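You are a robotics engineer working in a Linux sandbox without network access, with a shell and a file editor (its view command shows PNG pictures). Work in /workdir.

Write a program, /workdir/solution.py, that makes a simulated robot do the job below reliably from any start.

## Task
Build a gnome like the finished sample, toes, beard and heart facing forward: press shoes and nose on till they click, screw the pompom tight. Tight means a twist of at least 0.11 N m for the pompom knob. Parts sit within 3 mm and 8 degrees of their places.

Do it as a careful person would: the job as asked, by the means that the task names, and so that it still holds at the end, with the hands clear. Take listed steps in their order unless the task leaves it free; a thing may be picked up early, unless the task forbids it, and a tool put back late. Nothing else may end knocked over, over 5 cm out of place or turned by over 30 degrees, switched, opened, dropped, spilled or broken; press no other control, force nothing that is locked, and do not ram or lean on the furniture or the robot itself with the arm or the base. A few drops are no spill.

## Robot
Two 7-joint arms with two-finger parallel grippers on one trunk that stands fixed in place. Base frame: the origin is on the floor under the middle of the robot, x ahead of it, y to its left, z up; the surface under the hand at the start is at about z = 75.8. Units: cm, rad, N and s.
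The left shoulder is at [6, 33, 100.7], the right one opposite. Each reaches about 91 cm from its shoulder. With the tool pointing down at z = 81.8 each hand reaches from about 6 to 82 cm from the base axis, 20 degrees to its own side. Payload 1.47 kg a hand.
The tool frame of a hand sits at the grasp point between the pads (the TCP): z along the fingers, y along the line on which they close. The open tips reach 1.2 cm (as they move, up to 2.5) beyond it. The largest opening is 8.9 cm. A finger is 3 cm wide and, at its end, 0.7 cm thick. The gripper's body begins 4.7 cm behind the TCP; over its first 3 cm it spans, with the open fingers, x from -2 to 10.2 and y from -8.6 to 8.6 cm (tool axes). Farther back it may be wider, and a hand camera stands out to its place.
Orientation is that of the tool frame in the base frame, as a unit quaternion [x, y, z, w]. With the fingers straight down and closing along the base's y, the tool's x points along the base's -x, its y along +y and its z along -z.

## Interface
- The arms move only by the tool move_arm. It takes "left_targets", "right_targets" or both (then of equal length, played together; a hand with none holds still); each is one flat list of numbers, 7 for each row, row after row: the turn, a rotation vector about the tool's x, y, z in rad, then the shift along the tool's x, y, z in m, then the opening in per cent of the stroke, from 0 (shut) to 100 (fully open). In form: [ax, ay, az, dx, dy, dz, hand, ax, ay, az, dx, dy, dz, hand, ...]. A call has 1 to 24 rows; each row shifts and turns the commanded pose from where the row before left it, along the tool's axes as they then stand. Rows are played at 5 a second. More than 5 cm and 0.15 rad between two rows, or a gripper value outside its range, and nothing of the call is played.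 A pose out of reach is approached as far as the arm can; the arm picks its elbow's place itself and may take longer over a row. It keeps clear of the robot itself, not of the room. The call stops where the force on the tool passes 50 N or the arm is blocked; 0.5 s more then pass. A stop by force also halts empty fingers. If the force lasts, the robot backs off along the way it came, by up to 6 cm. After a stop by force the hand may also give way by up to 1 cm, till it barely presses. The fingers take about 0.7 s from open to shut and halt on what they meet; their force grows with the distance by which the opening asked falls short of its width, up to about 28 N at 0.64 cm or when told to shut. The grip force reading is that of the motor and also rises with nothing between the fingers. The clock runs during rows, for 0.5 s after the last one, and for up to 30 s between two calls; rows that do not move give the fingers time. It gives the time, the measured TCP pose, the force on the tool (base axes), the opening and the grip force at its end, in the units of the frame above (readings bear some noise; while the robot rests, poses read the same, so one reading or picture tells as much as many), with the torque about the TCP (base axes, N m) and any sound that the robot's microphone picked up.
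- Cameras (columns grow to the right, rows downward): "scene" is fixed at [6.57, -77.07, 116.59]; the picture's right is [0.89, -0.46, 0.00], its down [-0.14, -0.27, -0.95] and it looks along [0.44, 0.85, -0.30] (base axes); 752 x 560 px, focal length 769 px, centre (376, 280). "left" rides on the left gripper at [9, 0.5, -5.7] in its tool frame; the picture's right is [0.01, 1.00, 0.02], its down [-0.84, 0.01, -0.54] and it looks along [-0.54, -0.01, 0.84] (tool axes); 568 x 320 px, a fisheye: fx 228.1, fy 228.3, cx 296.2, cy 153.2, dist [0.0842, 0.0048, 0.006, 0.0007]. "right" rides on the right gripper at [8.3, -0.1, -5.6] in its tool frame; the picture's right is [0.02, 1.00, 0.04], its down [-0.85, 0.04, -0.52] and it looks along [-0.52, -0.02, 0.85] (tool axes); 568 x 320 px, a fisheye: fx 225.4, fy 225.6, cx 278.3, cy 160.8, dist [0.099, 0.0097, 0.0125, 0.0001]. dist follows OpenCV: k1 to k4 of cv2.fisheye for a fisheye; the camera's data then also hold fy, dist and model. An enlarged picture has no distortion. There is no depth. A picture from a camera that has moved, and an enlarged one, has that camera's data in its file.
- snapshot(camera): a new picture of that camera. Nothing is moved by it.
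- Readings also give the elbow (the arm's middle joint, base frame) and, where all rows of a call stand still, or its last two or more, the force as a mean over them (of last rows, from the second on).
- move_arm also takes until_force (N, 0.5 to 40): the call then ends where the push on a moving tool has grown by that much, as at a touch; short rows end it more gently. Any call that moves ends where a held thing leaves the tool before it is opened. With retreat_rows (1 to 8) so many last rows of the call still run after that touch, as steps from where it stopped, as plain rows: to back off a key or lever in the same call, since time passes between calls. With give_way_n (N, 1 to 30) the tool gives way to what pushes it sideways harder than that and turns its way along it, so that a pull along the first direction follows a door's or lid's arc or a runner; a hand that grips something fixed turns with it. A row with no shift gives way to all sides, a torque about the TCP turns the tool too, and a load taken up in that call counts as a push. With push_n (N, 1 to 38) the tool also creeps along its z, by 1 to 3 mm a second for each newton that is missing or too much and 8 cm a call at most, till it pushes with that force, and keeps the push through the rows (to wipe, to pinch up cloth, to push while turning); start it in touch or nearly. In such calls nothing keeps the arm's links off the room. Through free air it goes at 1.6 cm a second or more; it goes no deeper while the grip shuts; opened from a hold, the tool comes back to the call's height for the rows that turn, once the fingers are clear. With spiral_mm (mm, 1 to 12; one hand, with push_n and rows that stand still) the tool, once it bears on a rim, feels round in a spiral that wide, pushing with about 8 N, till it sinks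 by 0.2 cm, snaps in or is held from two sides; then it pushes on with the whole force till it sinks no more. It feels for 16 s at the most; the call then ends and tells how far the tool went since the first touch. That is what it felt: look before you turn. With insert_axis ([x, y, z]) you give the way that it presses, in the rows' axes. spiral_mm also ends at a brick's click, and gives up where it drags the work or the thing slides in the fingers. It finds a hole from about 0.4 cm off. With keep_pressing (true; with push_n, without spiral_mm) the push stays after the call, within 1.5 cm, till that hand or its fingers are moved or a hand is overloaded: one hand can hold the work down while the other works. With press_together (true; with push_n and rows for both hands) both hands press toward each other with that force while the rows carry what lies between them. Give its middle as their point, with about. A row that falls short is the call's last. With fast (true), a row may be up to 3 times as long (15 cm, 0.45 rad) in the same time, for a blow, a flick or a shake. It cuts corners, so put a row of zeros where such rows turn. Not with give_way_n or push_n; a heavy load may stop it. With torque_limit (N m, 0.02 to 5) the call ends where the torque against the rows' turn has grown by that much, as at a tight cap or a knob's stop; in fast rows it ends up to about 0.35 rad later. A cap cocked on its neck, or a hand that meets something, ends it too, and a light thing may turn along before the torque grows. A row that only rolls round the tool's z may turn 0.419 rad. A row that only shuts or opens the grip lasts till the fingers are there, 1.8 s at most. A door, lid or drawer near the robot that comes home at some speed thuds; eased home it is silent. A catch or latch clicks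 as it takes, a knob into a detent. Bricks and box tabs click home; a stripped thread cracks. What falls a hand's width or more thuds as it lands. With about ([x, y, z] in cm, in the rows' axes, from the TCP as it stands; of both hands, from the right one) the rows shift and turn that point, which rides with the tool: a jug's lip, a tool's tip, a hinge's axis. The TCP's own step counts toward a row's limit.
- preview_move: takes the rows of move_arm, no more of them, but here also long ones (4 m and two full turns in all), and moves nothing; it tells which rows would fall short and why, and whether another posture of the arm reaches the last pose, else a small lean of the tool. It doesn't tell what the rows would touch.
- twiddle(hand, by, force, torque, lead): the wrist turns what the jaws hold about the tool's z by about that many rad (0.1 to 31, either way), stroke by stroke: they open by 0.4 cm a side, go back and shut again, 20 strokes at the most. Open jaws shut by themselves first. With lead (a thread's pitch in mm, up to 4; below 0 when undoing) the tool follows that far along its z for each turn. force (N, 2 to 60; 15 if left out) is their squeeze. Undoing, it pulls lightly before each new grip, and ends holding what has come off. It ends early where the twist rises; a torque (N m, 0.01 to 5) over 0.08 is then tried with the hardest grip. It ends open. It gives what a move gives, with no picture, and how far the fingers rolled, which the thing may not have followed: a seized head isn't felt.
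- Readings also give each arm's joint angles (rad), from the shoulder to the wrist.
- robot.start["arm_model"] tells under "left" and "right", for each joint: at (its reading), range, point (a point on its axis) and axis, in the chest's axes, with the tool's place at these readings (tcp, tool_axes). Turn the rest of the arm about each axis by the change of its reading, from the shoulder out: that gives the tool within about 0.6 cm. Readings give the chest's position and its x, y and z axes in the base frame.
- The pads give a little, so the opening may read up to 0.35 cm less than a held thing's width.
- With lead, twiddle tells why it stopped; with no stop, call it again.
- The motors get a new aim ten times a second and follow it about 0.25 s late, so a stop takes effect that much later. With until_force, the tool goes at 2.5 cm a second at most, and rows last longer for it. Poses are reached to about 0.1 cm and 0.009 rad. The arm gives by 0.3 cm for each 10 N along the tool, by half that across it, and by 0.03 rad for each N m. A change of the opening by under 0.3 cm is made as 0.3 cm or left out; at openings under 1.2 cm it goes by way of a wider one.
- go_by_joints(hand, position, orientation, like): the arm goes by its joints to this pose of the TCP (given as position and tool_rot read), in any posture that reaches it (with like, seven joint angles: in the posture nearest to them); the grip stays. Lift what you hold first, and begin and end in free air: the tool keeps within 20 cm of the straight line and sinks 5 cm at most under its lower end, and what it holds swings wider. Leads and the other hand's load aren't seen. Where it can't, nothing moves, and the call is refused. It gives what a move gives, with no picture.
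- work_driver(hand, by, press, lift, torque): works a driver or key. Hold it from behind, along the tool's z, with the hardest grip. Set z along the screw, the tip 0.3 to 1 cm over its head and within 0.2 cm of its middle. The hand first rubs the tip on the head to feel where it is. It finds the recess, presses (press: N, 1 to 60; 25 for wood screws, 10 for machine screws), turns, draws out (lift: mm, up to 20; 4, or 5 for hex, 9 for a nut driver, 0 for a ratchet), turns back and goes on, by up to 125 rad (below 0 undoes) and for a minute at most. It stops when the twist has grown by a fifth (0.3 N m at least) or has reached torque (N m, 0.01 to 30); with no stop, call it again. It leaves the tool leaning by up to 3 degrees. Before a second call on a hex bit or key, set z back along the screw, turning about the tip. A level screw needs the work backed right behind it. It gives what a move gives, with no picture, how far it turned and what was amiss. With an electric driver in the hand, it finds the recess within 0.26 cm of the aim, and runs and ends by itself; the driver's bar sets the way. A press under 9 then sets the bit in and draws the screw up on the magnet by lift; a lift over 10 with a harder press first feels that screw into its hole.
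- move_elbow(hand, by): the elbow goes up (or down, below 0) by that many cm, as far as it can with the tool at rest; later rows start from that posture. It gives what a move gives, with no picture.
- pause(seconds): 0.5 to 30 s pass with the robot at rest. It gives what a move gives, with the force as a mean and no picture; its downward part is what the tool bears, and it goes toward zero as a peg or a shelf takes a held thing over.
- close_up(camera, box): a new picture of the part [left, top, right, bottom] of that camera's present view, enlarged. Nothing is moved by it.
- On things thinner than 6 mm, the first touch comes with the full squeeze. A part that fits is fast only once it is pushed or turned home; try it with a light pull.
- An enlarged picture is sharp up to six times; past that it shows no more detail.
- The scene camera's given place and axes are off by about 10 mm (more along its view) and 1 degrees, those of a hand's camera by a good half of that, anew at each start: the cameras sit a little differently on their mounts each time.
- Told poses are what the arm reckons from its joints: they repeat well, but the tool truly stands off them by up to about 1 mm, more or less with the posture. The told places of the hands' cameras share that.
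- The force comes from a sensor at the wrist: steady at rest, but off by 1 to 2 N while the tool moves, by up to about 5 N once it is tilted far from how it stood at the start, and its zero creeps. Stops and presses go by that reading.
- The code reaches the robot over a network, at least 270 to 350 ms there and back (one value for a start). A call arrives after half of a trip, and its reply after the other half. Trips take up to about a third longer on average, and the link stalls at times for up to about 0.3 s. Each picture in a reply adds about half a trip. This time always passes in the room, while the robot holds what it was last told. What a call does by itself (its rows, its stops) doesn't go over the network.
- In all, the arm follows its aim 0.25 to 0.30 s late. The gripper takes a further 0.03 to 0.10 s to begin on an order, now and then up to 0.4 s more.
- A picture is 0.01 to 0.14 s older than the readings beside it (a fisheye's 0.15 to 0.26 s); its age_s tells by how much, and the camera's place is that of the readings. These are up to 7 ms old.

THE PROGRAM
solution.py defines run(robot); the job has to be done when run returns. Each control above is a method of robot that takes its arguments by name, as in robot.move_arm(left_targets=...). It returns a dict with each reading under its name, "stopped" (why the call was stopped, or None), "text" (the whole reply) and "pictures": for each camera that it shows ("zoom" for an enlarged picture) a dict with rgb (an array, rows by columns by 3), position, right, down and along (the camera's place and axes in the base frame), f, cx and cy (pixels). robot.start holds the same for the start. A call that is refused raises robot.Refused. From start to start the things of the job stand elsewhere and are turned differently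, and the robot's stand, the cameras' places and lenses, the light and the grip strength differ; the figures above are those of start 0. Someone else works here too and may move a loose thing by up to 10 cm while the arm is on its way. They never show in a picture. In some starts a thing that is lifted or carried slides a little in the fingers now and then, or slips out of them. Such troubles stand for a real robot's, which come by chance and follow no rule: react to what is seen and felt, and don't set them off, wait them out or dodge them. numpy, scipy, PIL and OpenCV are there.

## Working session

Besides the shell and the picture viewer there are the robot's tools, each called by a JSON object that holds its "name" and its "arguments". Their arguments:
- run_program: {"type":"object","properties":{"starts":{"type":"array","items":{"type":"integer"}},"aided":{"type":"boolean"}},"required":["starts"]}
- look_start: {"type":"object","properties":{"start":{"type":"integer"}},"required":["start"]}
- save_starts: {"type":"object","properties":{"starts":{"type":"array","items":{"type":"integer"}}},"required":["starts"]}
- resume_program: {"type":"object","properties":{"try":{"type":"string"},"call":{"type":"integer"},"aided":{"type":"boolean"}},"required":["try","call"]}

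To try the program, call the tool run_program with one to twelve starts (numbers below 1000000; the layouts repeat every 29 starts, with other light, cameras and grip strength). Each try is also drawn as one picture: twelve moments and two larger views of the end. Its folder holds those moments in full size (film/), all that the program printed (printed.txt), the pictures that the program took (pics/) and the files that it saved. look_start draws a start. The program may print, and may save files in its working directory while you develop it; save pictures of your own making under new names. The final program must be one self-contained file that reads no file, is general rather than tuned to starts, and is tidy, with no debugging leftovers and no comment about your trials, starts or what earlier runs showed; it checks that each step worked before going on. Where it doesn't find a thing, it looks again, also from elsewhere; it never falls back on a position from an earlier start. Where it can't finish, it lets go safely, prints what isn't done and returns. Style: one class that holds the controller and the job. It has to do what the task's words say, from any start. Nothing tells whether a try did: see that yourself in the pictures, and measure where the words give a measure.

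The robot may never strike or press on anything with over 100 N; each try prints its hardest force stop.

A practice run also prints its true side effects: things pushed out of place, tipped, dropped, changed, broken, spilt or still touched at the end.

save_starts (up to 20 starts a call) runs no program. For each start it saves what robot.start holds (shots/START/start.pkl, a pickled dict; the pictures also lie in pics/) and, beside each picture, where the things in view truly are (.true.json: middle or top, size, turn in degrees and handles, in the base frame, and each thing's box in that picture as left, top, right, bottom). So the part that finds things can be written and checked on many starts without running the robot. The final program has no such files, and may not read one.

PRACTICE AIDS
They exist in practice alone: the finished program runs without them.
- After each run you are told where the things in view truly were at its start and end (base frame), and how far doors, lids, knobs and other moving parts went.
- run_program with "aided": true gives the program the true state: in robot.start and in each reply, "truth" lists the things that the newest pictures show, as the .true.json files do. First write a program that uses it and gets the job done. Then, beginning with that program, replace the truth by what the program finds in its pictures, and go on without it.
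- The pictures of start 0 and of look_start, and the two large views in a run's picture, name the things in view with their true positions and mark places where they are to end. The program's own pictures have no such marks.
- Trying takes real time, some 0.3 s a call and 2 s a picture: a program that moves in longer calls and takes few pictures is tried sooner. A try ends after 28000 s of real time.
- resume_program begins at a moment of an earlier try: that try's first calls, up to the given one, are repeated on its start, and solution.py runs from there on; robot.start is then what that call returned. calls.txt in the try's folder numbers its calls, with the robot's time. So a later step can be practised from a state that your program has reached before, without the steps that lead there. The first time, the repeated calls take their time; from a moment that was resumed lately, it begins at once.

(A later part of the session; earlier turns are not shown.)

```bash
cd /workdir/dev; cat core.py vis.py
```

```text
"""Builds the gnome: finds the parts with the hand cameras, fits them one by one and checks each."""
from collections import namedtuple
from functools import lru_cache
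from itertools import product

import cv2
import numpy as np
from scipy import ndimage
from scipy.sparse import coo_matrix
from scipy.sparse.csgraph import connected_components
from scipy.spatial import ConvexHull, cKDTree
from scipy.spatial.transform import Rotation

HANDS = ("left", "right")
OTHER = {"left": "right", "right": "left"}
UP = np.array([0.0, 0.0, 1.0])
rad = np.radians

def unit(v):
    v = np.asarray(v, float)
    return v / np.maximum(np.linalg.norm(v, axis=-1, keepdims=True), 1e-12)

def turn(vector):
    return Rotation.from_rotvec(vector).as_matrix()

def turn_of(matrix):
    return Rotation.from_matrix(matrix).as_rotvec()

def frame(position=(0, 0, 0), rotation=np.eye(3)):
    pose = np.eye(4)
    pose[:3, :3], pose[:3, 3] = rotation, position
    return pose

def shifted(pose, shift):
    return frame(shift) @ pose

def carry(pose, points):
    return np.asarray(points, float) @ pose[:3, :3].T + pose[:3, 3]

inverse = np.linalg.inv

def yawed(degrees):
    return turn([0, 0, rad(degrees)])

def yaw_of(pose):
    return np.degrees(np.arctan2(pose[1, 0], pose[0, 0]))

def pointing(heading, tilt=0.0, roll=0.0):
    return yawed(heading) @ turn([rad(roll), 0, 0]) @ turn([0, -rad(tilt), 0]) @ np.diag([-1.0, 1.0, -1.0])

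def cross(a, b):
    return a[..., [1, 2, 0]] * b[..., [2, 0, 1]] - a[..., [2, 0, 1]] * b[..., [1, 2, 0]]

Arm = namedtuple("Arm", "at low high points axes tool side")

def read_arm(start, hand):
    model, chest = start["arm_model"][hand], np.array(start["chest position"])
    limits = np.array(model["range"])
    axes = Rotation.from_matrix(np.array(model["tool_axes"]).T).as_matrix()
    return Arm(np.array(model["at"]), limits[:, 0], limits[:, 1], model["point"] + chest, unit(model["axis"]),
               frame(model["tcp"] + chest, axes), 1 if hand == "left" else -1)

def forward(arm, joints):
    joints = np.atleast_2d(joints)
    count = len(joints)
    rotation, shift = np.tile(np.eye(3), (count, 1, 1)), np.zeros((count, 3))
    points, axes = np.empty((count, 7, 3)), np.empty((count, 7, 3))
    for j in range(7):
        points[:, j], axes[:, j] = rotation @ arm.points[j] + shift, rotation @ arm.axes[j]
        skew, angle = np.cross(np.eye(3), arm.axes[j]), (joints[:, j] - arm.at[j])[:, None, None]
        rotation = rotation @ (np.eye(3) + np.sin(angle) * skew + (1 - np.cos(angle)) * (skew @ skew))
        shift = points[:, j] - rotation @ arm.points[j]
    tool = np.tile(np.eye(4), (count, 1, 1))
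    tool[:, :3, :3], tool[:, :3, 3] = rotation @ arm.tool[:3, :3], rotation @ arm.tool[:3, 3] + shift
    return tool, points, axes

def solve_joints(arm, goals, joints, steps=30, relax=0.0):
    joints = np.array(joints, float)
    for step in range(steps + 1):
        tool, points, axes = forward(arm, joints)
        error = np.hstack([(goals[:, :3, 3] - tool[:, :3, 3]) / 30,
                           turn_of(goals[:, :3, :3] @ tool[:, :3, :3].transpose(0, 2, 1))])
        miss = np.linalg.norm(error, axis=1)
        if step == steps:
            return joints, miss < 0.002
        jacobian = np.concatenate([cross(axes, tool[:, None, :3, 3] - points) / 30, axes], 2).transpose(0, 2, 1)
        drift = np.zeros_like(joints)
        if step < steps - 6:
            drift = relax * (np.maximum(arm.low + 0.5 - joints, 0) - np.maximum(joints - arm.high + 0.5, 0))
            drift[:, 2] -= 0.5 * relax * joints[:, 2]
            drift[:, 4] -= 0.1 * relax * joints[:, 4]
        gram = jacobian @ jacobian.transpose(0, 2, 1) + (0.0005 + 0.05 * miss)[:, None, None] * np.eye(6)
        wanted = error[..., None] - jacobian @ drift[..., None]
        change = drift + (jacobian.transpose(0, 2, 1) @ np.linalg.solve(gram, wanted))[..., 0]
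        change /= np.maximum(np.abs(change).max(1, keepdims=True) / 0.5, 1)
        joints = np.clip(joints + change, arm.low + 0.02, arm.high - 0.02)

def comfort(arm, joints):
    """How far a posture is from joint limits and from the stretched arm, in rad."""
    return np.minimum(np.minimum(joints - arm.low, arm.high - joints).min(-1), joints[..., 3] - 0.4)

def posture_for(arm, goals):
    """Elbow-up joint angles for each tool pose, and whether they reach it."""
    wrist = goals[:, :3, 3] - 24.7 * goals[:, :3, 2] - arm.points[0]
    joints = np.tile([0.0, 0.0, 0.0, 1.7, 0.0, 1.2, 0.0], (len(goals), 1))
    joints[:, 0] = -arm.side * np.arctan2(wrist[:, 1], wrist[:, 0])
    twist = forward(arm, joints)[0][:, :3, :3].transpose(0, 2, 1) @ goals[:, :3, :3]
    joints[:, 6] = -arm.side * np.arctan2(twist[:, 1, 0] - twist[:, 0, 1], twist[:, 0, 0] + twist[:, 1, 1])
    endless = arm._replace(low=np.r_[arm.low[:6], -99], high=np.r_[arm.high[:6], 99])
    joints = solve_joints(endless, goals, joints, 14, 0.5)[0]
    joints[:, 6] = (joints[:, 6] + np.pi) % (2 * np.pi) - np.pi
    return solve_joints(arm, goals, joints, 22, 0.6)

def fingertip(opening):
    """How far the fingertips reach beyond the TCP at this opening."""
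    return np.sqrt(5.5 ** 2 - (opening / 2 - 0.894) ** 2) - 3.0

def hand_boxes(opening):
    """The hand as rounded boxes in the tool frame: centre, half sizes, radius."""
    tip, y = fingertip(opening), opening / 2
    boxes = [(0, 0, -7, 1.4, 4.4, 1.5, 0.8), (0, 0, -10.5, 1.9, 4.2, 1.5, 1), (0, 0, -14, 1.7, 3, 1.5, 2),
             (-4.4, 0, -10, 1.25, 1.4, 2, 0), (9.2, 0, -8.2, 0.2, 0.4, 0.2, 1.6), (6, 0, -10.7, 2, 0.3, 1, 0.5)]
    for side in (-1, 1):
        boxes += [(0, side * (y + 0.33), tip - 1.9, 1.5, 0.33, 1.9, 0), (0, side * (y + 0.9), tip - 2.9, 0.85, 0.4, 2, 0),
                  (0, side * (y + 1), tip - 5.2, 0.7, 0.2, 0.6, 0.7), (0, side * (4.2 + 0.62 * y), -5.4 - 0.4 * y, 0.1, 0.8, 0.8, 0.8)]
    return np.array(boxes)

def arm_balls(tool, points, axes, side):
    """The arm's links as balls (x, y, z, radius), the wrist's first."""
    flange = [tool[:, :3, 3] - back * tool[:, :3, 2] for back in (17.5, 21, 24.7, 27)]
    centres = flange + [(flange[2] + points[:, 5]) / 2] + [points[:, 5] + side * k * axes[:, 4] for k in range(0, 31, 5)]
    centres += [points[:, 3], (points[:, 3] + points[:, 1]) / 2, points[:, 1], points[:, 1] - 11 * UP, points[:, 1] - 22 * UP]
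    radii = [4.6, 4.3, 4.3, 4.3, 5.5] + [6] * 7 + [8] * 5
    return np.concatenate([np.stack(centres, 1), np.tile(radii, (len(tool), 1))[..., None]], 2)

def ball_gap(first, second):
    """The least gap between each set of balls in `first` and the balls in `second`."""
    gap = np.linalg.norm(first[:, :, None, :3] - second[..., None, :, :3], axis=-1)
    return (gap - first[:, :, None, 3] - second[..., None, :, 3]).min((1, 2), initial=99)

View = namedtuple("View", "rgb pose f centre covers", defaults=[()])

def project(view, points):
    local = (np.asarray(points, float) - view.pose[:3, 3]) @ view.pose[:3, :3]
    return local[..., :2] / np.maximum(local[..., 2:], 1e-3) * view.f + view.centre

def rays(view, pixels):
    flat = (np.asarray(pixels, float) - view.centre) / view.f
    return unit(np.concatenate([flat, np.ones(flat.shape[:-1] + (1,))], -1) @ view.pose[:3, :3].T)

def told_pose(picture):
    axes = np.array([picture["right"], picture["down"], picture["along"]]).T
    return frame(picture["position"], Rotation.from_matrix(axes).as_matrix())

def nudge(values):
    return frame(values[3:6], turn(values[:3]))

def meet(origins, directions, track, count):
    """The point nearest to each bundle of rays."""
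    across = np.eye(3) - directions[:, :, None] * directions[:, None, :]
    lhs, rhs = np.tile(1e-9 * np.eye(3), (count, 1, 1)), np.zeros((count, 3, 1))
    np.add.at(lhs, track, across)
    np.add.at(rhs, track, across @ origins[..., None])
    return np.linalg.solve(lhs, rhs)[..., 0]

def feature_tracks(views, table):
    sift = cv2.SIFT_create(1200, contrastThreshold=0.02, enable_precise_upscale=True)
    found = []
    for view in views:
        keys, codes = sift.detectAndCompute(cv2.cvtColor(view.rgb, cv2.COLOR_RGB2GRAY), None)
        found.append((np.array([k.pt for k in keys]).reshape(-1, 2), codes))
    first = np.cumsum([0] + [len(pixels) for pixels, _ in found])
    owner = np.repeat(np.arange(len(views)), np.diff(first))
    pixels = np.vstack([pixels for pixels, _ in found])
    sight = np.vstack([rays(view, pixels) for view, (pixels, _) in zip(views, found)])
    origin = np.array([view.pose[:3, 3] for view in views])[owner]
    reach = (table - origin[:, 2]) / np.minimum(sight[:, 2], -1e-3)
    ground = origin + reach[:, None] * sight
    links = []
    for i in range(len(views)):
        for j in range(i):
            if min(len(found[i][0]), len(found[j][0])) < 2:
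                continue
            pairs = cv2.BFMatcher().knnMatch(found[i][1], found[j][1], k=2)
            links += [(first[i] + a.queryIdx, first[j] + a.trainIdx) for a, b in pairs if a.distance < 0.75 * b.distance]
    links = np.array(links).reshape(-1, 2)
    links = links[(np.linalg.norm(ground[links[:, 0]] - ground[links[:, 1]], axis=1) < 4) & (reach[links].max(1) < 90)]
    graph = coo_matrix((np.ones(len(links)), links.T), shape=(len(owner),) * 2)
    label = connected_components(graph, directed=False)[1]
    size = np.bincount(label)
    distinct = np.bincount(np.unique(label * len(views) + owner) // len(views))
    keep = ((size >= 2) & (size == distinct))[label]
    return owner[keep], pixels[keep], np.unique(label[keep], return_inverse=True)[1]

def calibrate(views, table):
    owner, pixels, track = feature_tracks(views, table)
    count = track.max() + 1
    focal, centre = np.array([v.f for v in views])[owner], np.array([v.centre for v in views])[owner]
    local = unit(np.c_[(pixels - centre) / focal[:, None], np.ones(len(owner))])
    spread = np.r_[[0.01] * 3, [0.5] * 3, np.tile([0.0007] * 3 + [0.04] * 3, len(views))]
    def misses(x):
        change = (x * spread).reshape(-1, 6)
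        poses = np.array([v.pose @ nudge(change[0]) @ nudge(c) for v, c in zip(views, change[1:])])[owner]
        sight = (poses[:, :3, :3] @ local[..., None])[..., 0]
        points = meet(poses[:, :3, 3], sight, track, count)
        return (unit(points[track] - poses[:, :3, 3]) - sight) * focal[:, None], points
    x = np.zeros(len(spread))
    for scale in (8, 4, 2, 1, 0.6, 0.5, 0.5):
        miss = misses(x)[0]
        worst = np.zeros(count)
        np.maximum.at(worst, track, np.linalg.norm(miss, axis=1))
        weight = (1 / (1 + (worst / scale) ** 2) / max(scale, 0.5))[track, None]
        slope = np.array([((misses(x + 1e-3 * e)[0] - miss) * weight).ravel() / 1e-3 for e in np.eye(len(x))])
        x -= np.linalg.solve(slope @ slope.T + np.eye(len(x)), slope @ (miss * weight).ravel() + x)
    return nudge(x[:6] * spread[:6]), misses(x)[1][worst < 1]

Piece = namedtuple("Piece", "points planes centre radius")

def convex(*clouds):
    points = np.vstack(clouds)
    centre = (points.min(0) + points.max(0)) / 2
    return Piece(points, np.unique(ConvexHull(points).equations.round(4), axis=0), centre, np.linalg.norm(points - centre, axis=1).max())

def moved(piece, pose):
    return Piece(carry(pose, piece.points), piece.planes @ inverse(pose), carry(pose, piece.centre), piece.radius)

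def lathe(*profile, at=np.eye(4), sides=36):
    """Points on a solid turned about z; the profile lists (radius, height)."""
    rings = np.vstack([np.linspace(a, b, 2 + int(np.hypot(*np.subtract(b, a)) / 0.8))[:-1] for a, b in zip(profile, profile[1:])] + [profile[-1]])
    angles = np.linspace(0, 2 * np.pi, sides, endpoint=False)
    return carry(at, np.stack(np.broadcast_arrays(rings[:, :1] * np.cos(angles), rings[:, :1] * np.sin(angles), rings[:, 1:]), -1).reshape(-1, 3))

def turned(*profile, **options):
    return convex(lathe(*profile, **options))

def disc(radius, height, **options):
    return turned((radius, height - 0.005), (radius, height + 0.005), **options)

def bead(radius, middle):
    angles = np.linspace(np.arccos(middle / radius), np.pi - 0.05, 14)
    return turned(*zip(radius * np.sin(angles), middle - radius * np.cos(angles)))

def block(centre, half):
    return convex(np.array(list(np.ndindex(2, 2, 2))) * 2 * np.asarray(half) - half + centre)

def strand(degrees):
    length = 4.35 - 2.75 * abs(degrees) / 60
    rings = [(2.85, 0.35, 0.2), (3.35, -0.6, 0.42), (3.4, -0.55 * length, 0.4), (3.25, -length, 0.08)]
    return convex(*[lathe((size, z), at=frame(rotation=yawed(degrees)) @ frame((out, 0, 0)), sides=8) for out, z, size in rings])

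def lobe(side):
    edge = [(0, 8.25), (1.15, 9.5), (1.62, 10), (1.92, 10.5), (2, 10.9), (1.85, 11.4), (1.5, 11.75), (1.05, 11.87), (0.5, 11.7), (0.2, 11.4), (-0.1, 10.85), (-0.1, 8.5)]
    return convex([(x, side * y, z) for x in (-0.6, 0.6) for y, z in edge])

ALONG_X = turn([0, np.pi / 2, 0])
PEGS = {"shoe1": frame((4.6, 2.0, 2.2)), "shoe2": frame((4.6, -2.0, 2.2))}
SOCKET = frame((1.05, 5.64, 0))
SHAPES = {
    "base": [turned((0.395, 2.2), (0.395, 20.2)), turned((0.37, 20.2), (0.39, 21.3), (0.3, 21.45)), disc(0.33, 2.2, at=SOCKET),
             *[turned((0.3, 0), (0.3, 0.72), (0.18, 0.9), at=peg) for peg in PEGS.values()]],
    "shoe": [turned((1.15, 0), (1.25, 0.2), (1.25, 1.2), (1.1, 1.6), (0.6, 2.0), (0.05, 2.1)),
             turned((1.0, 0.05), (1.05, 0.8), (0.8, 1.3), at=frame((1.5, 0, 0))), disc(0.8, 1.3, at=frame((1.5, 0, 0)))],
    "nose": [bead(1.095, 0.9)],
    "pompom": [bead(1.495, 1.3)],
    "body": [turned((2.4, 0), (2.7, 0.5), (2.8, 2), (2.8, 4.5), (2.68, 5.95), (2.35, 6.6)), disc(2.35, 6.6), disc(0.46, 6.6)],
    "hat": [turned((2.8, 0), (2.9, 0.1), (2.9, 1.45)), turned((2.88, 1.45), (0.95, 8.6), (0.8, 8.8)), disc(0.8, 8.8), disc(0.46, 8.8)],
    "beard": [turned((2.6, 0), (2.8, 0.2), (2.8, 2.4), (2.6, 2.6)), disc(0.46, 2.6),
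              turned((0.3, 3.1), (0.3, 3.72), (0.18, 3.9), at=frame((0, 0, 1.4), ALONG_X)),
              turned((0.63, 2.7), (0.63, 3.1), at=frame((0, 0, 1.4), ALONG_X)), *map(strand, range(-60, 61, 12))],
    "heart": [turned((0.2, 0), (0.3, 0.15), (0.3, 8.5)), lobe(-1), lobe(1)],
}
SEATS = {**PEGS, "body": frame((0, 0, 2.2)), "nose": frame((3.1, 0, 1.4), ALONG_X), "beard": frame((0, 0, 8.8)),
         "heart": SOCKET @ frame((0, 0, 0.4)), "hat": frame((0, 0, 11.4)), "pompom": frame((0, 0, 20.2))}
ENTRIES = {"shoe": 0.9, "nose": 0.9, "heart": 1.8, **{name: 21.45 - SEATS[name][2, 3] for name in ("body", "beard", "hat", "pompom")}}
SYMMETRY = {"base": 1, "sample": 1, "shoe": 1, "beard": 1, "heart": 2, "body": 24, "hat": 24, "nose": 24, "pompom": 24}
SHAPES["sample"] = [moved(piece, SEATS[name]) for name in ("hat", "pompom", "heart") for piece in SHAPES[name]]

def outline(view, points, spacing):
    """Points along the silhouette of a convex cloud, and their outward normals."""
    eye = view.pose[:3, 3]
    points = points[(points - eye) @ view.pose[:3, 2] > 3]
    if len(points) < 4:
        return np.zeros((0, 3)), np.zeros((0, 3))
    corners = points[cv2.convexHull(project(view, points).astype(np.float32), returnPoints=False)[:, 0]]
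    edges = np.roll(corners, -1, 0) - corners
    normals = cross(edges, unit(corners - eye))
    gone = np.r_[0, np.cumsum(np.linalg.norm(normals, axis=1))]
    place = np.interp(np.arange(spacing / 2, gone[-1], spacing), gone, np.arange(len(gone)))
    edge = place.astype(int)
    return corners[edge] + (place - edge)[:, None] * edges[edge], unit(normals[edge])

def hidden(eye, points, pieces, slack=0.3):
    """Whether any of the pieces stands between the eye and each point, or holds the point."""
    sight, covered = points - eye, np.zeros(len(points), bool)
    distance = np.linalg.norm(sight, axis=1)
    for piece in pieces:
        offset = piece.centre - eye
        near = ~covered & (offset @ offset - (sight @ offset / distance) ** 2 < piece.radius ** 2)
        if near.any():
            rate, room = sight[near] @ piece.planes[:, :3].T, -(piece.planes[:, :3] @ eye + piece.planes[:, 3])
            share = room / np.where(np.abs(rate) < 1e-9, 1e-9, rate)
            enter, leave = np.where(rate < 0, share, 0).max(1), np.where(rate >= 0, share, np.inf).min(1)
            covered[near] = (enter < leave) & (enter < 1 - slack / distance[near]) | ((rate - room).max(1) < -0.03)
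    return covered

def inside(view, pixels, border=3):
    return ((pixels > border) & (pixels < np.array(view.rgb.shape[1::-1]) - 1 - border)).all(-1)

def seen_outline(view, pieces, spacing=0.08):
    """The visible outline of the pieces: points and normals."""
    eye, found = view.pose[:3, 3], []
    for piece in pieces:
        points, normals = outline(view, piece.points, spacing)
        keep = inside(view, project(view, points))
        for margin in (-0.06, 0.06):
            keep[keep] = ~hidden(eye, (points + margin * normals)[keep], [other for other in pieces if other is not piece] + list(view.covers))
        found.append(np.hstack([points, normals])[keep])
    return np.hsplit(np.vstack(found), 2)

def sample(image, pixels):
    pixels = pixels.astype(np.float32)
    return cv2.remap(image, pixels[..., 0], pixels[..., 1], cv2.INTER_LINEAR, borderMode=cv2.BORDER_REPLICATE)

def edge_strength(view, points, normals, reach):
    """How strong an edge lies at each of 41 steps across the outline, from -reach to reach."""
    if not len(points):
        return np.zeros((0, 41))
    along = cross(normals, unit(points - view.pose[:3, 3]))
    lines = points[:, None] + np.linspace(-1.05, 1.05, 43)[:, None] * reach * normals[:, None]
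    image = cv2.GaussianBlur(view.rgb.astype(np.float32), (0, 0), 0.8)
    colours = np.mean([sample(image, project(view, lines + side * along[:, None])) for side in (-0.03, 0, 0.03)], 0)
    pixels = view.f * reach / 10 / np.linalg.norm(points - view.pose[:3, 3], axis=1, keepdims=True)
    return np.linalg.norm(colours[:, 2:] - colours[:, :-2], axis=2) / np.minimum(pixels / 0.6, 1)

Fit = namedtuple("Fit", "pose swell support length")

def fit_pose(shape, pose, views, spread, about=None, swell=0.0, debug=None):
    """Fits a part's outline to the edges in the views.

    `spread` is the prior uncertainty of the turn (3) and shift (3) in the frame `about`, and of the outline's swell."""
    about = pose if about is None else about
    spread, x, chance = np.array(spread, float), np.zeros(7), np.random.default_rng(0)
    def placed(x):
        return about @ nudge(x * spread) @ inverse(about) @ pose
    reach = np.clip(2.5 * max(spread[3:6].max(), 2 * spread[:3].max()), 0.3, 2.0)
    for reach in [*np.geomspace(reach, 0.25, 3), 0.2, 0.2, 0.2]:
        slopes, strengths, keep = [], [], []
        for view in views:
            points, normals = seen_outline(view, [moved(piece, placed(x)) for piece in shape])
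            points = points + (swell + x[6] * spread[6]) * normals
            strengths.append(edge_strength(view, points, normals, reach))
            lever, push = points - carry(about, (x * spread)[3:6]), normals @ about[:3, :3]
            slopes.append(np.c_[cross(lever @ about[:3, :3], push), push, np.ones(len(points))] * spread)
            keep.append((points, normals))
        if sum(map(len, slopes)) < 10:
            return Fit(pose, swell, 0.0, 0.0)
        slope, strength = np.vstack(slopes), np.vstack(strengths)
        rows, steps = np.arange(len(slope)), np.linspace(-reach, reach, 41)
        if reach > 0.21:
            merit = strength / (strength + 15)
            merit = cv2.GaussianBlur(merit - merit.mean(1, keepdims=True), (5, 1), 1.0)
            middle, scatter = np.zeros(7), np.linalg.inv(np.eye(7) + slope.T @ slope / len(slope) / (reach / 3) ** 2)
            for _ in range(5):
                tries = np.vstack([middle, chance.multivariate_normal(middle, scatter, 300)])
                columns = np.clip(np.rint(20 + tries @ slope.T * 20 / reach), 0, 40).astype(int)
                best = tries[np.argsort(0.3 * ((x + tries) ** 2).sum(1) - merit[rows, columns].sum(1))[:20]]
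                middle, scatter = best[:8].mean(0), np.cov(best.T) + 0.1 * scatter
            x = x + middle
            continue
        peaks = np.pad((strength[:, 1:-1] >= strength[:, :-2]) & (strength[:, 1:-1] > strength[:, 2:]), ((0, 0), (1, 1)))
        peak = np.clip((peaks * strength / (strength + 15) * np.exp(-0.5 * (steps / 0.08) ** 2)).argmax(1), 1, 39)
        before, top, after = (strength[rows, peak + k] for k in (-1, 0, 1))
        offset = steps[peak] + reach / 20 * np.clip(0.5 * (after - before) / np.maximum(2 * top - before - after, 1e-6), -0.5, 0.5)
        change = np.zeros(7)
        for _ in range(4):
            miss = offset - slope @ change
            weight = 150 * top ** 2 / (top ** 2 + 5 ** 2) / (1 + (miss / 0.04) ** 2) ** 2
            change = np.linalg.solve(slope.T * weight @ slope + np.eye(7), slope.T @ (weight * offset) - x)
        x = x + change
    good = (np.abs(miss) < 0.06) & (top > 4)
    if debug is not None: debug.update(keep=keep, miss=miss, top=top, good=good, x=x, sd=np.sqrt(np.diag(np.linalg.inv(slope.T * weight @ slope + np.eye(7))))*spread)
    return Fit(placed(x), swell + x[6] * spread[6], good.mean(), 0.08 * good.sum())

def hand_blockers(tool, opening):
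    return [moved(block(box[:3], box[3:6] + box[6] + 0.08), tool) for box in hand_boxes(opening)[6:]]
```

```bash
cd /workdir/dev; cat geo.py det.py aid.py rundev.py mk.sh
```

```text
FULL = 8.88
TABLE = 75.8
MAT = 0.3
NOWHERE = np.eye(4)
ROUGH_HAND = np.array([(0, 0, -1, 3.5), (0, 4, -6, 4.5), (0, -4, -6, 4.5), (0, 0, -12, 6), (9, 0, -8, 2.5), (0, 3.5, -1, 3), (0, -3.5, -1, 3)])

def box_balls(box):
    """Balls (x, y, z, radius) that fill a rounded box."""
    radius = box[6] + min(box[3:6].min(), 0.5)
    spans = [np.linspace(-half, half, 1 + int(np.ceil(2 * half / max(1.2 * radius, 0.6) - 1e-6))) for half in box[3:6] + box[6] - radius]
    centres = np.stack(np.meshgrid(*spans), -1).reshape(-1, 3) + box[:3]
    return np.c_[centres, np.full(len(centres), radius)]

@lru_cache
def hand_balls(opening):
    """The hand as balls in the tool frame: its body, and its fingers."""
    filled = [box_balls(box) for box in hand_boxes(opening)]
    return np.vstack([filled[k] for k in (0, 1, 2, 3, 4, 5, 9, 13)]), np.vstack([filled[k] for k in (6, 7, 8, 10, 11, 12)])

def place_balls(tools, balls):
    centres = balls[:, :3] @ tools[:, :3, :3].transpose(0, 2, 1) + tools[:, None, :3, 3]
    return np.concatenate([centres, np.broadcast_to(balls[:, 3:], centres.shape[:2] + (1,))], 2)

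def room(balls, tree, floor=-np.inf):
    """The least gap from each set of balls to the tree's points and to the floor."""
    gap = np.minimum(tree.query(balls[..., :3], distance_upper_bound=11)[0], balls[..., 2] - floor)
    return (gap - balls[..., 3]).min(-1, initial=9)

def thinned(points, spacing):
    return points[np.unique(np.floor(points / spacing), axis=0, return_index=True)[1]]

def skin(pieces):
    """Points all over the surface of the pieces."""
    triangles = np.vstack([piece.points[ConvexHull(piece.points).simplices] for piece in pieces])
    shares = np.array([(a, b, 8 - a - b) for a in range(9) for b in range(9 - a)]) / 8
    return thinned((shares @ triangles).reshape(-1, 3), 0.4)

SLICE = turned((7.1, 0), (7.1, 2.15))
BULK = {"base": [SLICE], "sample": [SLICE, turned((6.5, 2.2), (4, 11.5))]}
SKINS = {name: skin(shape + BULK.get(name, [])) for name, shape in SHAPES.items()}

Grasp = namedtuple("Grasp", "tool width cost")

def pinch(width, height, lowest, heading, tilt, cost=0.0, ahead=0.0, at=np.eye(4)):
    """A grasp across a part's z axis at that height, with the fingertips no lower than `lowest`."""
    sin, cos = abs(np.sin(rad(tilt))), np.cos(rad(tilt))
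    depth = (height - lowest - (1.5 - ahead * np.sign(tilt)) * sin + 0.45 * (sin + cos - 1)) / cos
    rotation = pointing(heading, tilt)
    return Grasp(at @ frame(height * UP - rotation @ [ahead, 0, fingertip(width) - depth], rotation), width, cost)

def stick_grasp(tilt):
    """The corners of the fingers on the heart's stick, so that it can be stood up."""
    rotation = pointing(180, tilt)
    corner = rotation @ [-1.05, 0, fingertip(0.6) - 0.45]
    return Grasp(frame([0, 0, 6.6] - corner, rotation), 0.6, abs(tilt - 45) / 60)

GRASPS = {
    "shoe": [pinch(2.5, 1.1, 0.45, 180, tilt, abs(tilt - 5) / 50, -0.5) for tilt in (0, 7, 14, 21)]
            + [pinch(2.5, 1.1, 0.45, 0, tilt, 0.3 + abs(tilt) / 50, 0.5) for tilt in (0, -7, -14)],
    "nose": [pinch(2.2, 0.9, 0.35, 0, tilt, abs(tilt) / 50, 0.03 * tilt) for tilt in (0, 12, -12, 24, -24)],
    "pompom": [pinch(3.0, 1.3, 0.4, 0, 0)],
    "body": [pinch(5.6, 3.9, 2.3, 0, tilt, abs(tilt - 42) / 50, -0.3) for tilt in (38, 42, 46, 50)],
    "hat": [pinch(4.2, 4.8, 4.2, 0, tilt, abs(tilt) / 20) for tilt in (0, 10, -10)],
    "beard": [pinch(5.6, 1.7, 0.6, back + off, tilt, abs(tilt - 42) / 50 + abs(off) / 100, -0.3)
              for back in (0, 180) for off in (0, 15, -15, 30, -30) for tilt in (38, 42, 46)],
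    "heart": [stick_grasp(tilt) for tilt in (45, 35, 55)],
}
NOSE_GRASPS = [pinch(5.6, 1.5, 0.55, heading, tilt, abs(tilt) / 50) for heading in (0, 180) for tilt in (0, 12, -12, 24, -24)]
SHIFTING_GRASPS = {
    "shoe": [pinch(2.5, 1.1, 0.4, heading, tilt, abs(tilt) / 50, 0.02 * tilt) for heading, tilt in ((0, 14), (0, 28), (180, -14), (180, -28))]
            + [pinch(3.8, 1.1, 0.35, heading, tilt, 0.8 + abs(tilt) / 50, 0.03 * tilt, frame((0.65, 0, 0)))
               for heading in (90, 270) for tilt in (0, 12, -12, 24, -24)],
    "pompom": [pinch(3.0, 1.3, 0.4, 0, tilt, abs(tilt) / 50, 0.025 * tilt) for tilt in (15, -15, 30, -30)],
    "hat": [pinch(4.2, 4.8, 3.9, 0, tilt, abs(tilt) / 20, 0.025 * tilt) for tilt in (25, -25)],
    "body": [pinch(5.6, 4.9, 3.6, 0, tilt, abs(tilt) / 50) for tilt in (0, 20, -20)],
    "beard": NOSE_GRASPS,
    "heart": [pinch(0.6, 0.6, 0.25, heading, 0, 0.3, at=frame((0.6, 0, along), ALONG_X.T)) for heading in (0, 180) for along in (6.5, 4.5)],
}
STEADYING_GRASPS = [pinch(0.0, 2.8, 2.8, heading, tilt, abs(abs(tilt) - 30) / 50, 1.2 * np.sign(tilt), frame((5.4, 0, 0)))
                    for heading in range(0, 360, 45) for tilt in (30, -30, -45) if tilt * np.cos(rad(heading)) < 1]

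def kind(name):
    return name.rstrip("12")

def alike(name, pose):
    """The poses in which the part looks the same."""
    count = SYMMETRY[kind(name)]
    return np.array([pose @ frame(rotation=yawed(360 * k / count)) for k in range(count)])

def penalty(margin, enough):
    return np.where(margin > 0, np.maximum(1 - margin / enough, 0) ** 2, np.inf)

def raised(height, axis=UP):
    """The way along the axis by that much."""
    return lambda tools: shifted(tools, height * axis)

CELL = 0.4
GRID = np.stack(np.meshgrid(np.arange(15, 100, CELL), np.arange(-62, 70, CELL), indexing="ij"), -1)
Look = namedtuple("Look", "mark merit patches")
LOOKS = {
    "base": Look((0, 0, 2.2), 0.17, [(6.5, 7.3, 9.5, 0.95, 0.03, -0.17)]),
    "sample": Look((0, 0, 2.2), 0.14, [(6.5, 7.3, 9.5, 0.7, 0.1, -0.1)]),
    "hat": Look((0, 0, 2.0), 0.25, [(2.5, 3.2, 4.4, 0.8, 0.48, 0.15)]),
    "body": Look((0, 0, 5.5), 0.22, [(2.6, 3.1, 4.4, 0.7, 0.0, 0.0)]),
    "beard": Look((0, 0, 2.6), 0.13, [(0.2, 0.9, 2.5, -1.0, 0.1, -0.1), (2.6, 3.1, 4.4, 0.5, -0.08, 0.06)]),
    "heart": Look((0, 0, 10.4), 0.3, [(1.3, 2.1, 3.0, 0.9, 1.05, 0.25)]),
    "pompom": Look((0, 0, 1.3), 0.3, [(1.3, 1.7, 2.7, 0.95, -0.03, -0.02)]),
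    "nose": Look((0, 0, 0.9), 0.35, [(0.9, 1.3, 2.3, 0.95, 0.08, -0.15)]),
    "shoe": Look((0.6, 0, 1.0), 0.33, [(1.2, 1.9, 2.9, 0.4, 0.32, -0.22)]),
}
RESTS = {"beard": [frame((0, 0, 6.8))], "heart": [frame((0, 0, 0.6), ALONG_X)]}

def paint(image, view, pieces, value, border):
    for piece in pieces:
        ahead = piece.points[(piece.points - view.pose[:3, 3]) @ view.pose[:3, 2] > 1]
        if len(ahead):
            hull = cv2.convexHull(np.rint(np.clip(project(view, ahead), -9999, 9999)).astype(np.int32))
            cv2.fillConvexPoly(image, hull, value)
            cv2.polylines(image, [hull], True, value, border)
    return image

def tones(view):
    """Brightness, redness and blueness on a log scale; NaN where the view is covered."""
    red, green, blue = cv2.split(np.log(cv2.GaussianBlur(view.rgb.astype(np.float32), (0, 0), 1.5) + 8))
    return paint(cv2.merge([np.maximum(red, 4), red - green, blue - green]), view, view.covers, [np.nan] * 3, 5)

def layer(views, images, height, grid=GRID):
    """What each image shows at the grid's points at that height; NaN where it does not see them."""
    points = np.dstack([grid, np.full(grid.shape[:2], height)])
    return np.array([cv2.remap(image, np.clip(project(view, points), -9, 9999).astype(np.float32), None, cv2.INTER_NEAREST, borderValue=[np.nan] * 3)
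                     for view, image in zip(views, images)])

def blobs(views, patches, height):
    """The places where the views agree on such patches at that height, with their scores, the likeliest first."""
    stack = layer(views, map(tones, views), height)
    count = np.isfinite(stack).sum(0)
    seen = (count >= 2).astype(np.float32)
    agreed = np.nan_to_num(np.take_along_axis(np.sort(stack, 0), np.maximum(count - 1, 0)[None] // 2, 0)[0])
    score = seen[..., 0] * np.minimum(count[..., 0] / 4, 1) ** 0.3
    for inner, gap, outer, *contrast in patches:
        reach = int(outer / CELL)
        distance = CELL * np.hypot(*np.mgrid[-reach:reach + 1, -reach:reach + 1])
        means, scatter = [], 0
        for kernel, weight in (distance <= inner, 0.5), ((distance >= gap) & (distance <= outer), 2):
            share, first, second = (cv2.filter2D(seen * agreed ** power, -1, kernel / kernel.sum()) for power in range(3))
            means.append(first / np.maximum(share, 0.01))
            scatter = scatter + weight * np.abs(second / np.maximum(share, 0.01) - means[-1] ** 2) @ [1, 3, 3] + (1 - share[..., 0]) ** 3
        found, wanted = (means[0] - means[1]) * [1, 2, 2], np.array(contrast) * [1, 2, 2]
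        match = found @ wanted / (wanted @ wanted)
        stray = ((found - match[..., None] * wanted) ** 2).sum(-1)
        score = score * (np.tanh(np.maximum(match, 0)) / np.sqrt(1 + 6 * (scatter + stray) / (wanted @ wanted))) ** (1 / len(patches))
    peaks = (score == ndimage.maximum_filter(score, 2 * reach + 1)) & (score > 0.18)
    return sorted(zip(score[peaks], np.c_[GRID[peaks], np.full(peaks.sum(), height)]), key=lambda peak: -peak[0])

def evidence(views, pieces):
    """How much of the pieces' outline lies on edges."""
    strength = np.concatenate([edge_strength(view, *seen_outline(view, pieces, 0.16), 0.3).max(1) for view in views])
    return (strength / (strength + 20) - 0.3).sum()

def facing(views, point):
    """The views that show the point, the closest first."""
    seeing = [view for view in views if inside(view, project(view, point), 30) and not hidden(view.pose[:3, 3], point[None], view.covers)[0]]
    return sorted(seeing, key=lambda view: np.linalg.norm(view.pose[:3, 3] - point) / view.f)

def recognise(views, name, shape, rest, point):
    """The fit of the part in that resting pose with its mark at the point, turned as suits the views best."""
    views = facing(views, point)[:5]
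    pose = shifted(rest, point - carry(rest, LOOKS[kind(name)].mark))
    if len(views) < 2:
        return Fit(pose, 0, 0, 0)
    turning = SYMMETRY[kind(name)] < 3 or abs(rest[2, 2]) < 0.99
    if turning:
        pose = max((frame(point, yawed(yaw)) @ shifted(pose, -point) for yaw in range(0, 360, 6)),
                   key=lambda pose: evidence(views[:4], [moved(piece, pose) for piece in shape]))
    return fit_pose(shape, pose, views, [0.001, 0.001, 0.1 if turning else 0.001, 0.35, 0.35, 0.1, 0.01], frame(point))

def carve(views, known, table):
    """Points in the low things that lie about besides the known pieces: what most views show as warm or bright."""
    grid, heights, masks = GRID[::2, ::2], table + np.arange(1, 5.6, 0.75), []
    for view in views:
        bright, red, blue = cv2.split(tones(view))
        mask = ((red - blue > 0.22) | (red > 0.3) | (bright > 5.1) & (blue < 0.13)) & (bright > 4.1)
        masks.append(paint(np.where(np.isnan(bright), bright, mask), view, known, 0.4, 9))
    stack = np.array([layer(views, masks, height, grid) for height in heights])
    count = np.isfinite(stack).sum(1)
    level, *cell = np.nonzero(np.minimum.accumulate((count >= 2) & (np.nansum(stack, 1) > 0.7 * count)))
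    return np.c_[grid[tuple(cell)], heights[level]]

def mat_edge(view, table):
    """How far ahead the blue cutting mat begins; the parts lie in front of it."""
    bright, red, blue = np.moveaxis(layer([view], [tones(view)], table)[0], -1, 0)
    lane = np.isfinite(bright) & (np.abs(GRID[..., 1] - view.pose[1, 3]) < 12)
    bluish = lane & (bright > 4) & (blue > np.nanpercentile(blue, 30) + 0.12)
    rows = ndimage.uniform_filter1d(bluish.sum(1) / np.maximum(lane.sum(1), 1), 9) > 0.3
    return GRID[rows, 0, 0].min(initial=85)

import pickle,time,traceback
np.set_printoptions(suppress=True,linewidth=200,precision=2)
def column(xy,z0,z1,r):
    return lathe(*[(0.01,z1),(r,z1),(r,z0)],at=frame((*xy,0)),sides=int(8+r*8))
KEYS={'log slice base':'base','gnome body':'body','gnome beard':'beard','gnome hat':'hat','heart pick':'heart','gnome shoe':'shoe','gnome nose':'nose','pompom knob':'pompom','finished sample gnome':'sample','drying stand':'stand','sample sign':'sign'}
def truth_poses(T):
    out={}
    for t in T:
        key=KEYS.get(t['name'])
        if key is None or 'size' not in t: continue
        if key=='shoe': key='shoe2' if 'shoe1' in out else 'shoe1'
        p=frame((*t['centre'][:2],t['foot_top_z'][0]),yawed(t['yaw']-90))
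        if key[:4]=='shoe': p=p@frame((-0.65,0,0))
        if key=='beard': p=p@frame((-0.6,0,4.3))
        if key=='heart': p=frame(t['centre'],p[:3,:3]@ALONG_X)@frame((0,0,-5.95))
        out[key]=p
    return out

class Dev(GnomeBuilder):
    def __init__(self,robot):
        self.log,self.pics,self.fits,self.n,self.marks,self.ids=[],[],[],0,[],[]
        self.out=open('log.txt','w'); self.truth=None
        super().__init__(robot)
    def say(self,*a): print('#%d t%.0f'%(self.n,self.state['t']),*a,file=self.out,flush=True)
    def call(self,control,**a):
        self.n+=1; stopped=super().call(control,**a); r=self.state
        self.log.append((self.n,control,a,{k:v for k,v in r.items() if k not in('pictures','text','truth')}))
        extra=[l[:110] for l in r['text'].split('\n') if l.strip() and not l.startswith(('t:','left_','right_','chest','left joints','right joints'))]
        if extra:
            h=a.get('hand') or ('left' if 'left_targets' in a else 'right'); self.show(h,'   '+control[:4],extra)
        return stopped
    def show(self,h,tag='',extra=()):
        r=self.state
        self.say(tag,h[0],np.array(r[h+'_position']),'F',r[h+'_contact_force'],'tw %.2f'%self.twist(h),'w',r[h+'_grip_width'],*extra)
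    def picture(self,hand,middle,half):
        zoom=self.robot.close_up
        class R:
            def close_up(_,**a): r=zoom(**a); self.truth=r.get('truth'); return r
        robot,self.robot=self.robot,R()
        try: v=super().picture(hand,middle,half)
        finally: self.robot=robot
        self.n+=1; self.ids.append(v.rgb)
        self.pics.append(dict(jpg=cv2.imencode('.jpg',v.rgb[...,::-1],[1,92])[1],pose=v.pose,f=v.f,centre=v.centre,tag='#%d'%self.n,hand=hand,tool={h:self.tool(h) for h in HANDS},width={h:self.width(h) for h in HANDS},fixed=hand in self.fix,truth=self.truth))
        return v
    def against(self,name,pose):
        P=[p for n,p in truth_poses(self.truth or []).items() if kind(n)==kind(name)]
        T=[t for t in self.truth or [] if KEYS.get(t['name'])==kind(name) and 'size' in t]
        if not T: return ''
        c=carry(pose,CENTRES[kind(name)]); t=min(T,key=lambda t:np.linalg.norm(c-t['centre']))
        return 'err %s'%(c-t['centre']).round(1)+(' %.0f'%((yaw_of(pose)-t['yaw']+270)%360-180) if SYMMETRY[kind(name)]<3 else '')
    def refine(self,name,views,spread,about,swell=0.0):
        before=self.pose(name); f=super().refine(name,views,spread,about,swell)
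        idx=[[k for k,p in enumerate(self.ids) if p is v.rgb][0] for v in views]
        self.fits.append(dict(name=name,idx=idx,before=before,fit=tuple(f),spread=spread,about=about,swell=swell,poses={n:self.pose(n) for n in THINGS},family=self.family(name)))
        d=inverse(before)@f.pose
        self.say('  fit%d'%(len(self.fits)-1),name,self.parent[name],f.pose[:3,3].round(2),'%.1f'%yaw_of(f.pose),'d',d[:3,3].round(2),np.degrees(turn_of(d[:3,:3])).round(1),'sup %.2f len %.0f'%f[2:],self.against(name,f.pose))
        return f
    def identify(self,name,views):
        super().identify(name,views); self.say('  found',name,self.pose(name)[:3,3],'%.0f'%yaw_of(self.pose(name)),'up',self.pose(name)[2,:3])
    def tour(self,hand,ahead):
        v=super().tour(hand,ahead); self.say('  tour',hand,'edge %.0f table %.2f'%(self.edge[hand],self.table)); return v
    def feed(self,hand,goal,limit,step=0.2):
        k=len(self.log); p0=self.tool(hand)[:3,3]; f0=self.force(hand); ax=unit((goal-self.aim[hand])[:3,3])
        push=super().feed(hand,goal,limit,step)
        self.say('  feed',' '.join('%.2f:%.0f'%((r[hand+'_position']-p0)@ax,(f0-r[hand+'_contact_force'])@ax) for *_,r in self.log[k:]),*['h %.2f'%self.height(n) for n in self.load(hand)[:1]])
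        return push
    def spin(self,hand,angle,**o):
        s=super().spin(hand,angle,**o)
        if angle>0: self.show(hand,'  spin %.2f'%angle)
        return s
    def mark(self,what):
        self.say('==',what)
        self.marks.append((self.n,pickle.dumps({k:getattr(self,k) for k in 'aim exit opening lens mount fix edge table floor parent local clutter bench stand swell clicks clicked done'.split() if k!='lens'})))
    def install(self,name):
        self.mark(name)
        try: super().install(name)
        except Trouble as e: self.say('!!',e); raise
    def clear_hands(self):
        try: super().clear_hands()
        except Trouble as e: self.say('!! clear',e); raise
    def set_down(self,name,takes):
        self.say('-- set down',name); super().set_down(name,takes)
    def save(self):
        pickle.dump({'pics':self.pics,'log':self.log,'truth':self.robot.start.get('truth'),'fix':self.fix,'mount':self.mount,'fits':self.fits,'marks':self.marks},open('data.pkl','wb'))
CENTRES={'base':(0,0,10.72),'sample':(0,0,11.5),'body':(0,0,3.3),'hat':(0,0,4.4),'beard':(.55,0,-.85),'heart':(0,0,5.95),'shoe':(.65,0,1.05),'nose':(0,0,1),'pompom':(0,0,1.4)}
def run(robot):
    c=Dev(robot)
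    try: c.build()
    finally: c.say('end'); c.save()
#!/bin/sh
cd /workdir/dev; cat core.py vis.py geo.py det.py job.py "$@" > ../solution.py
```

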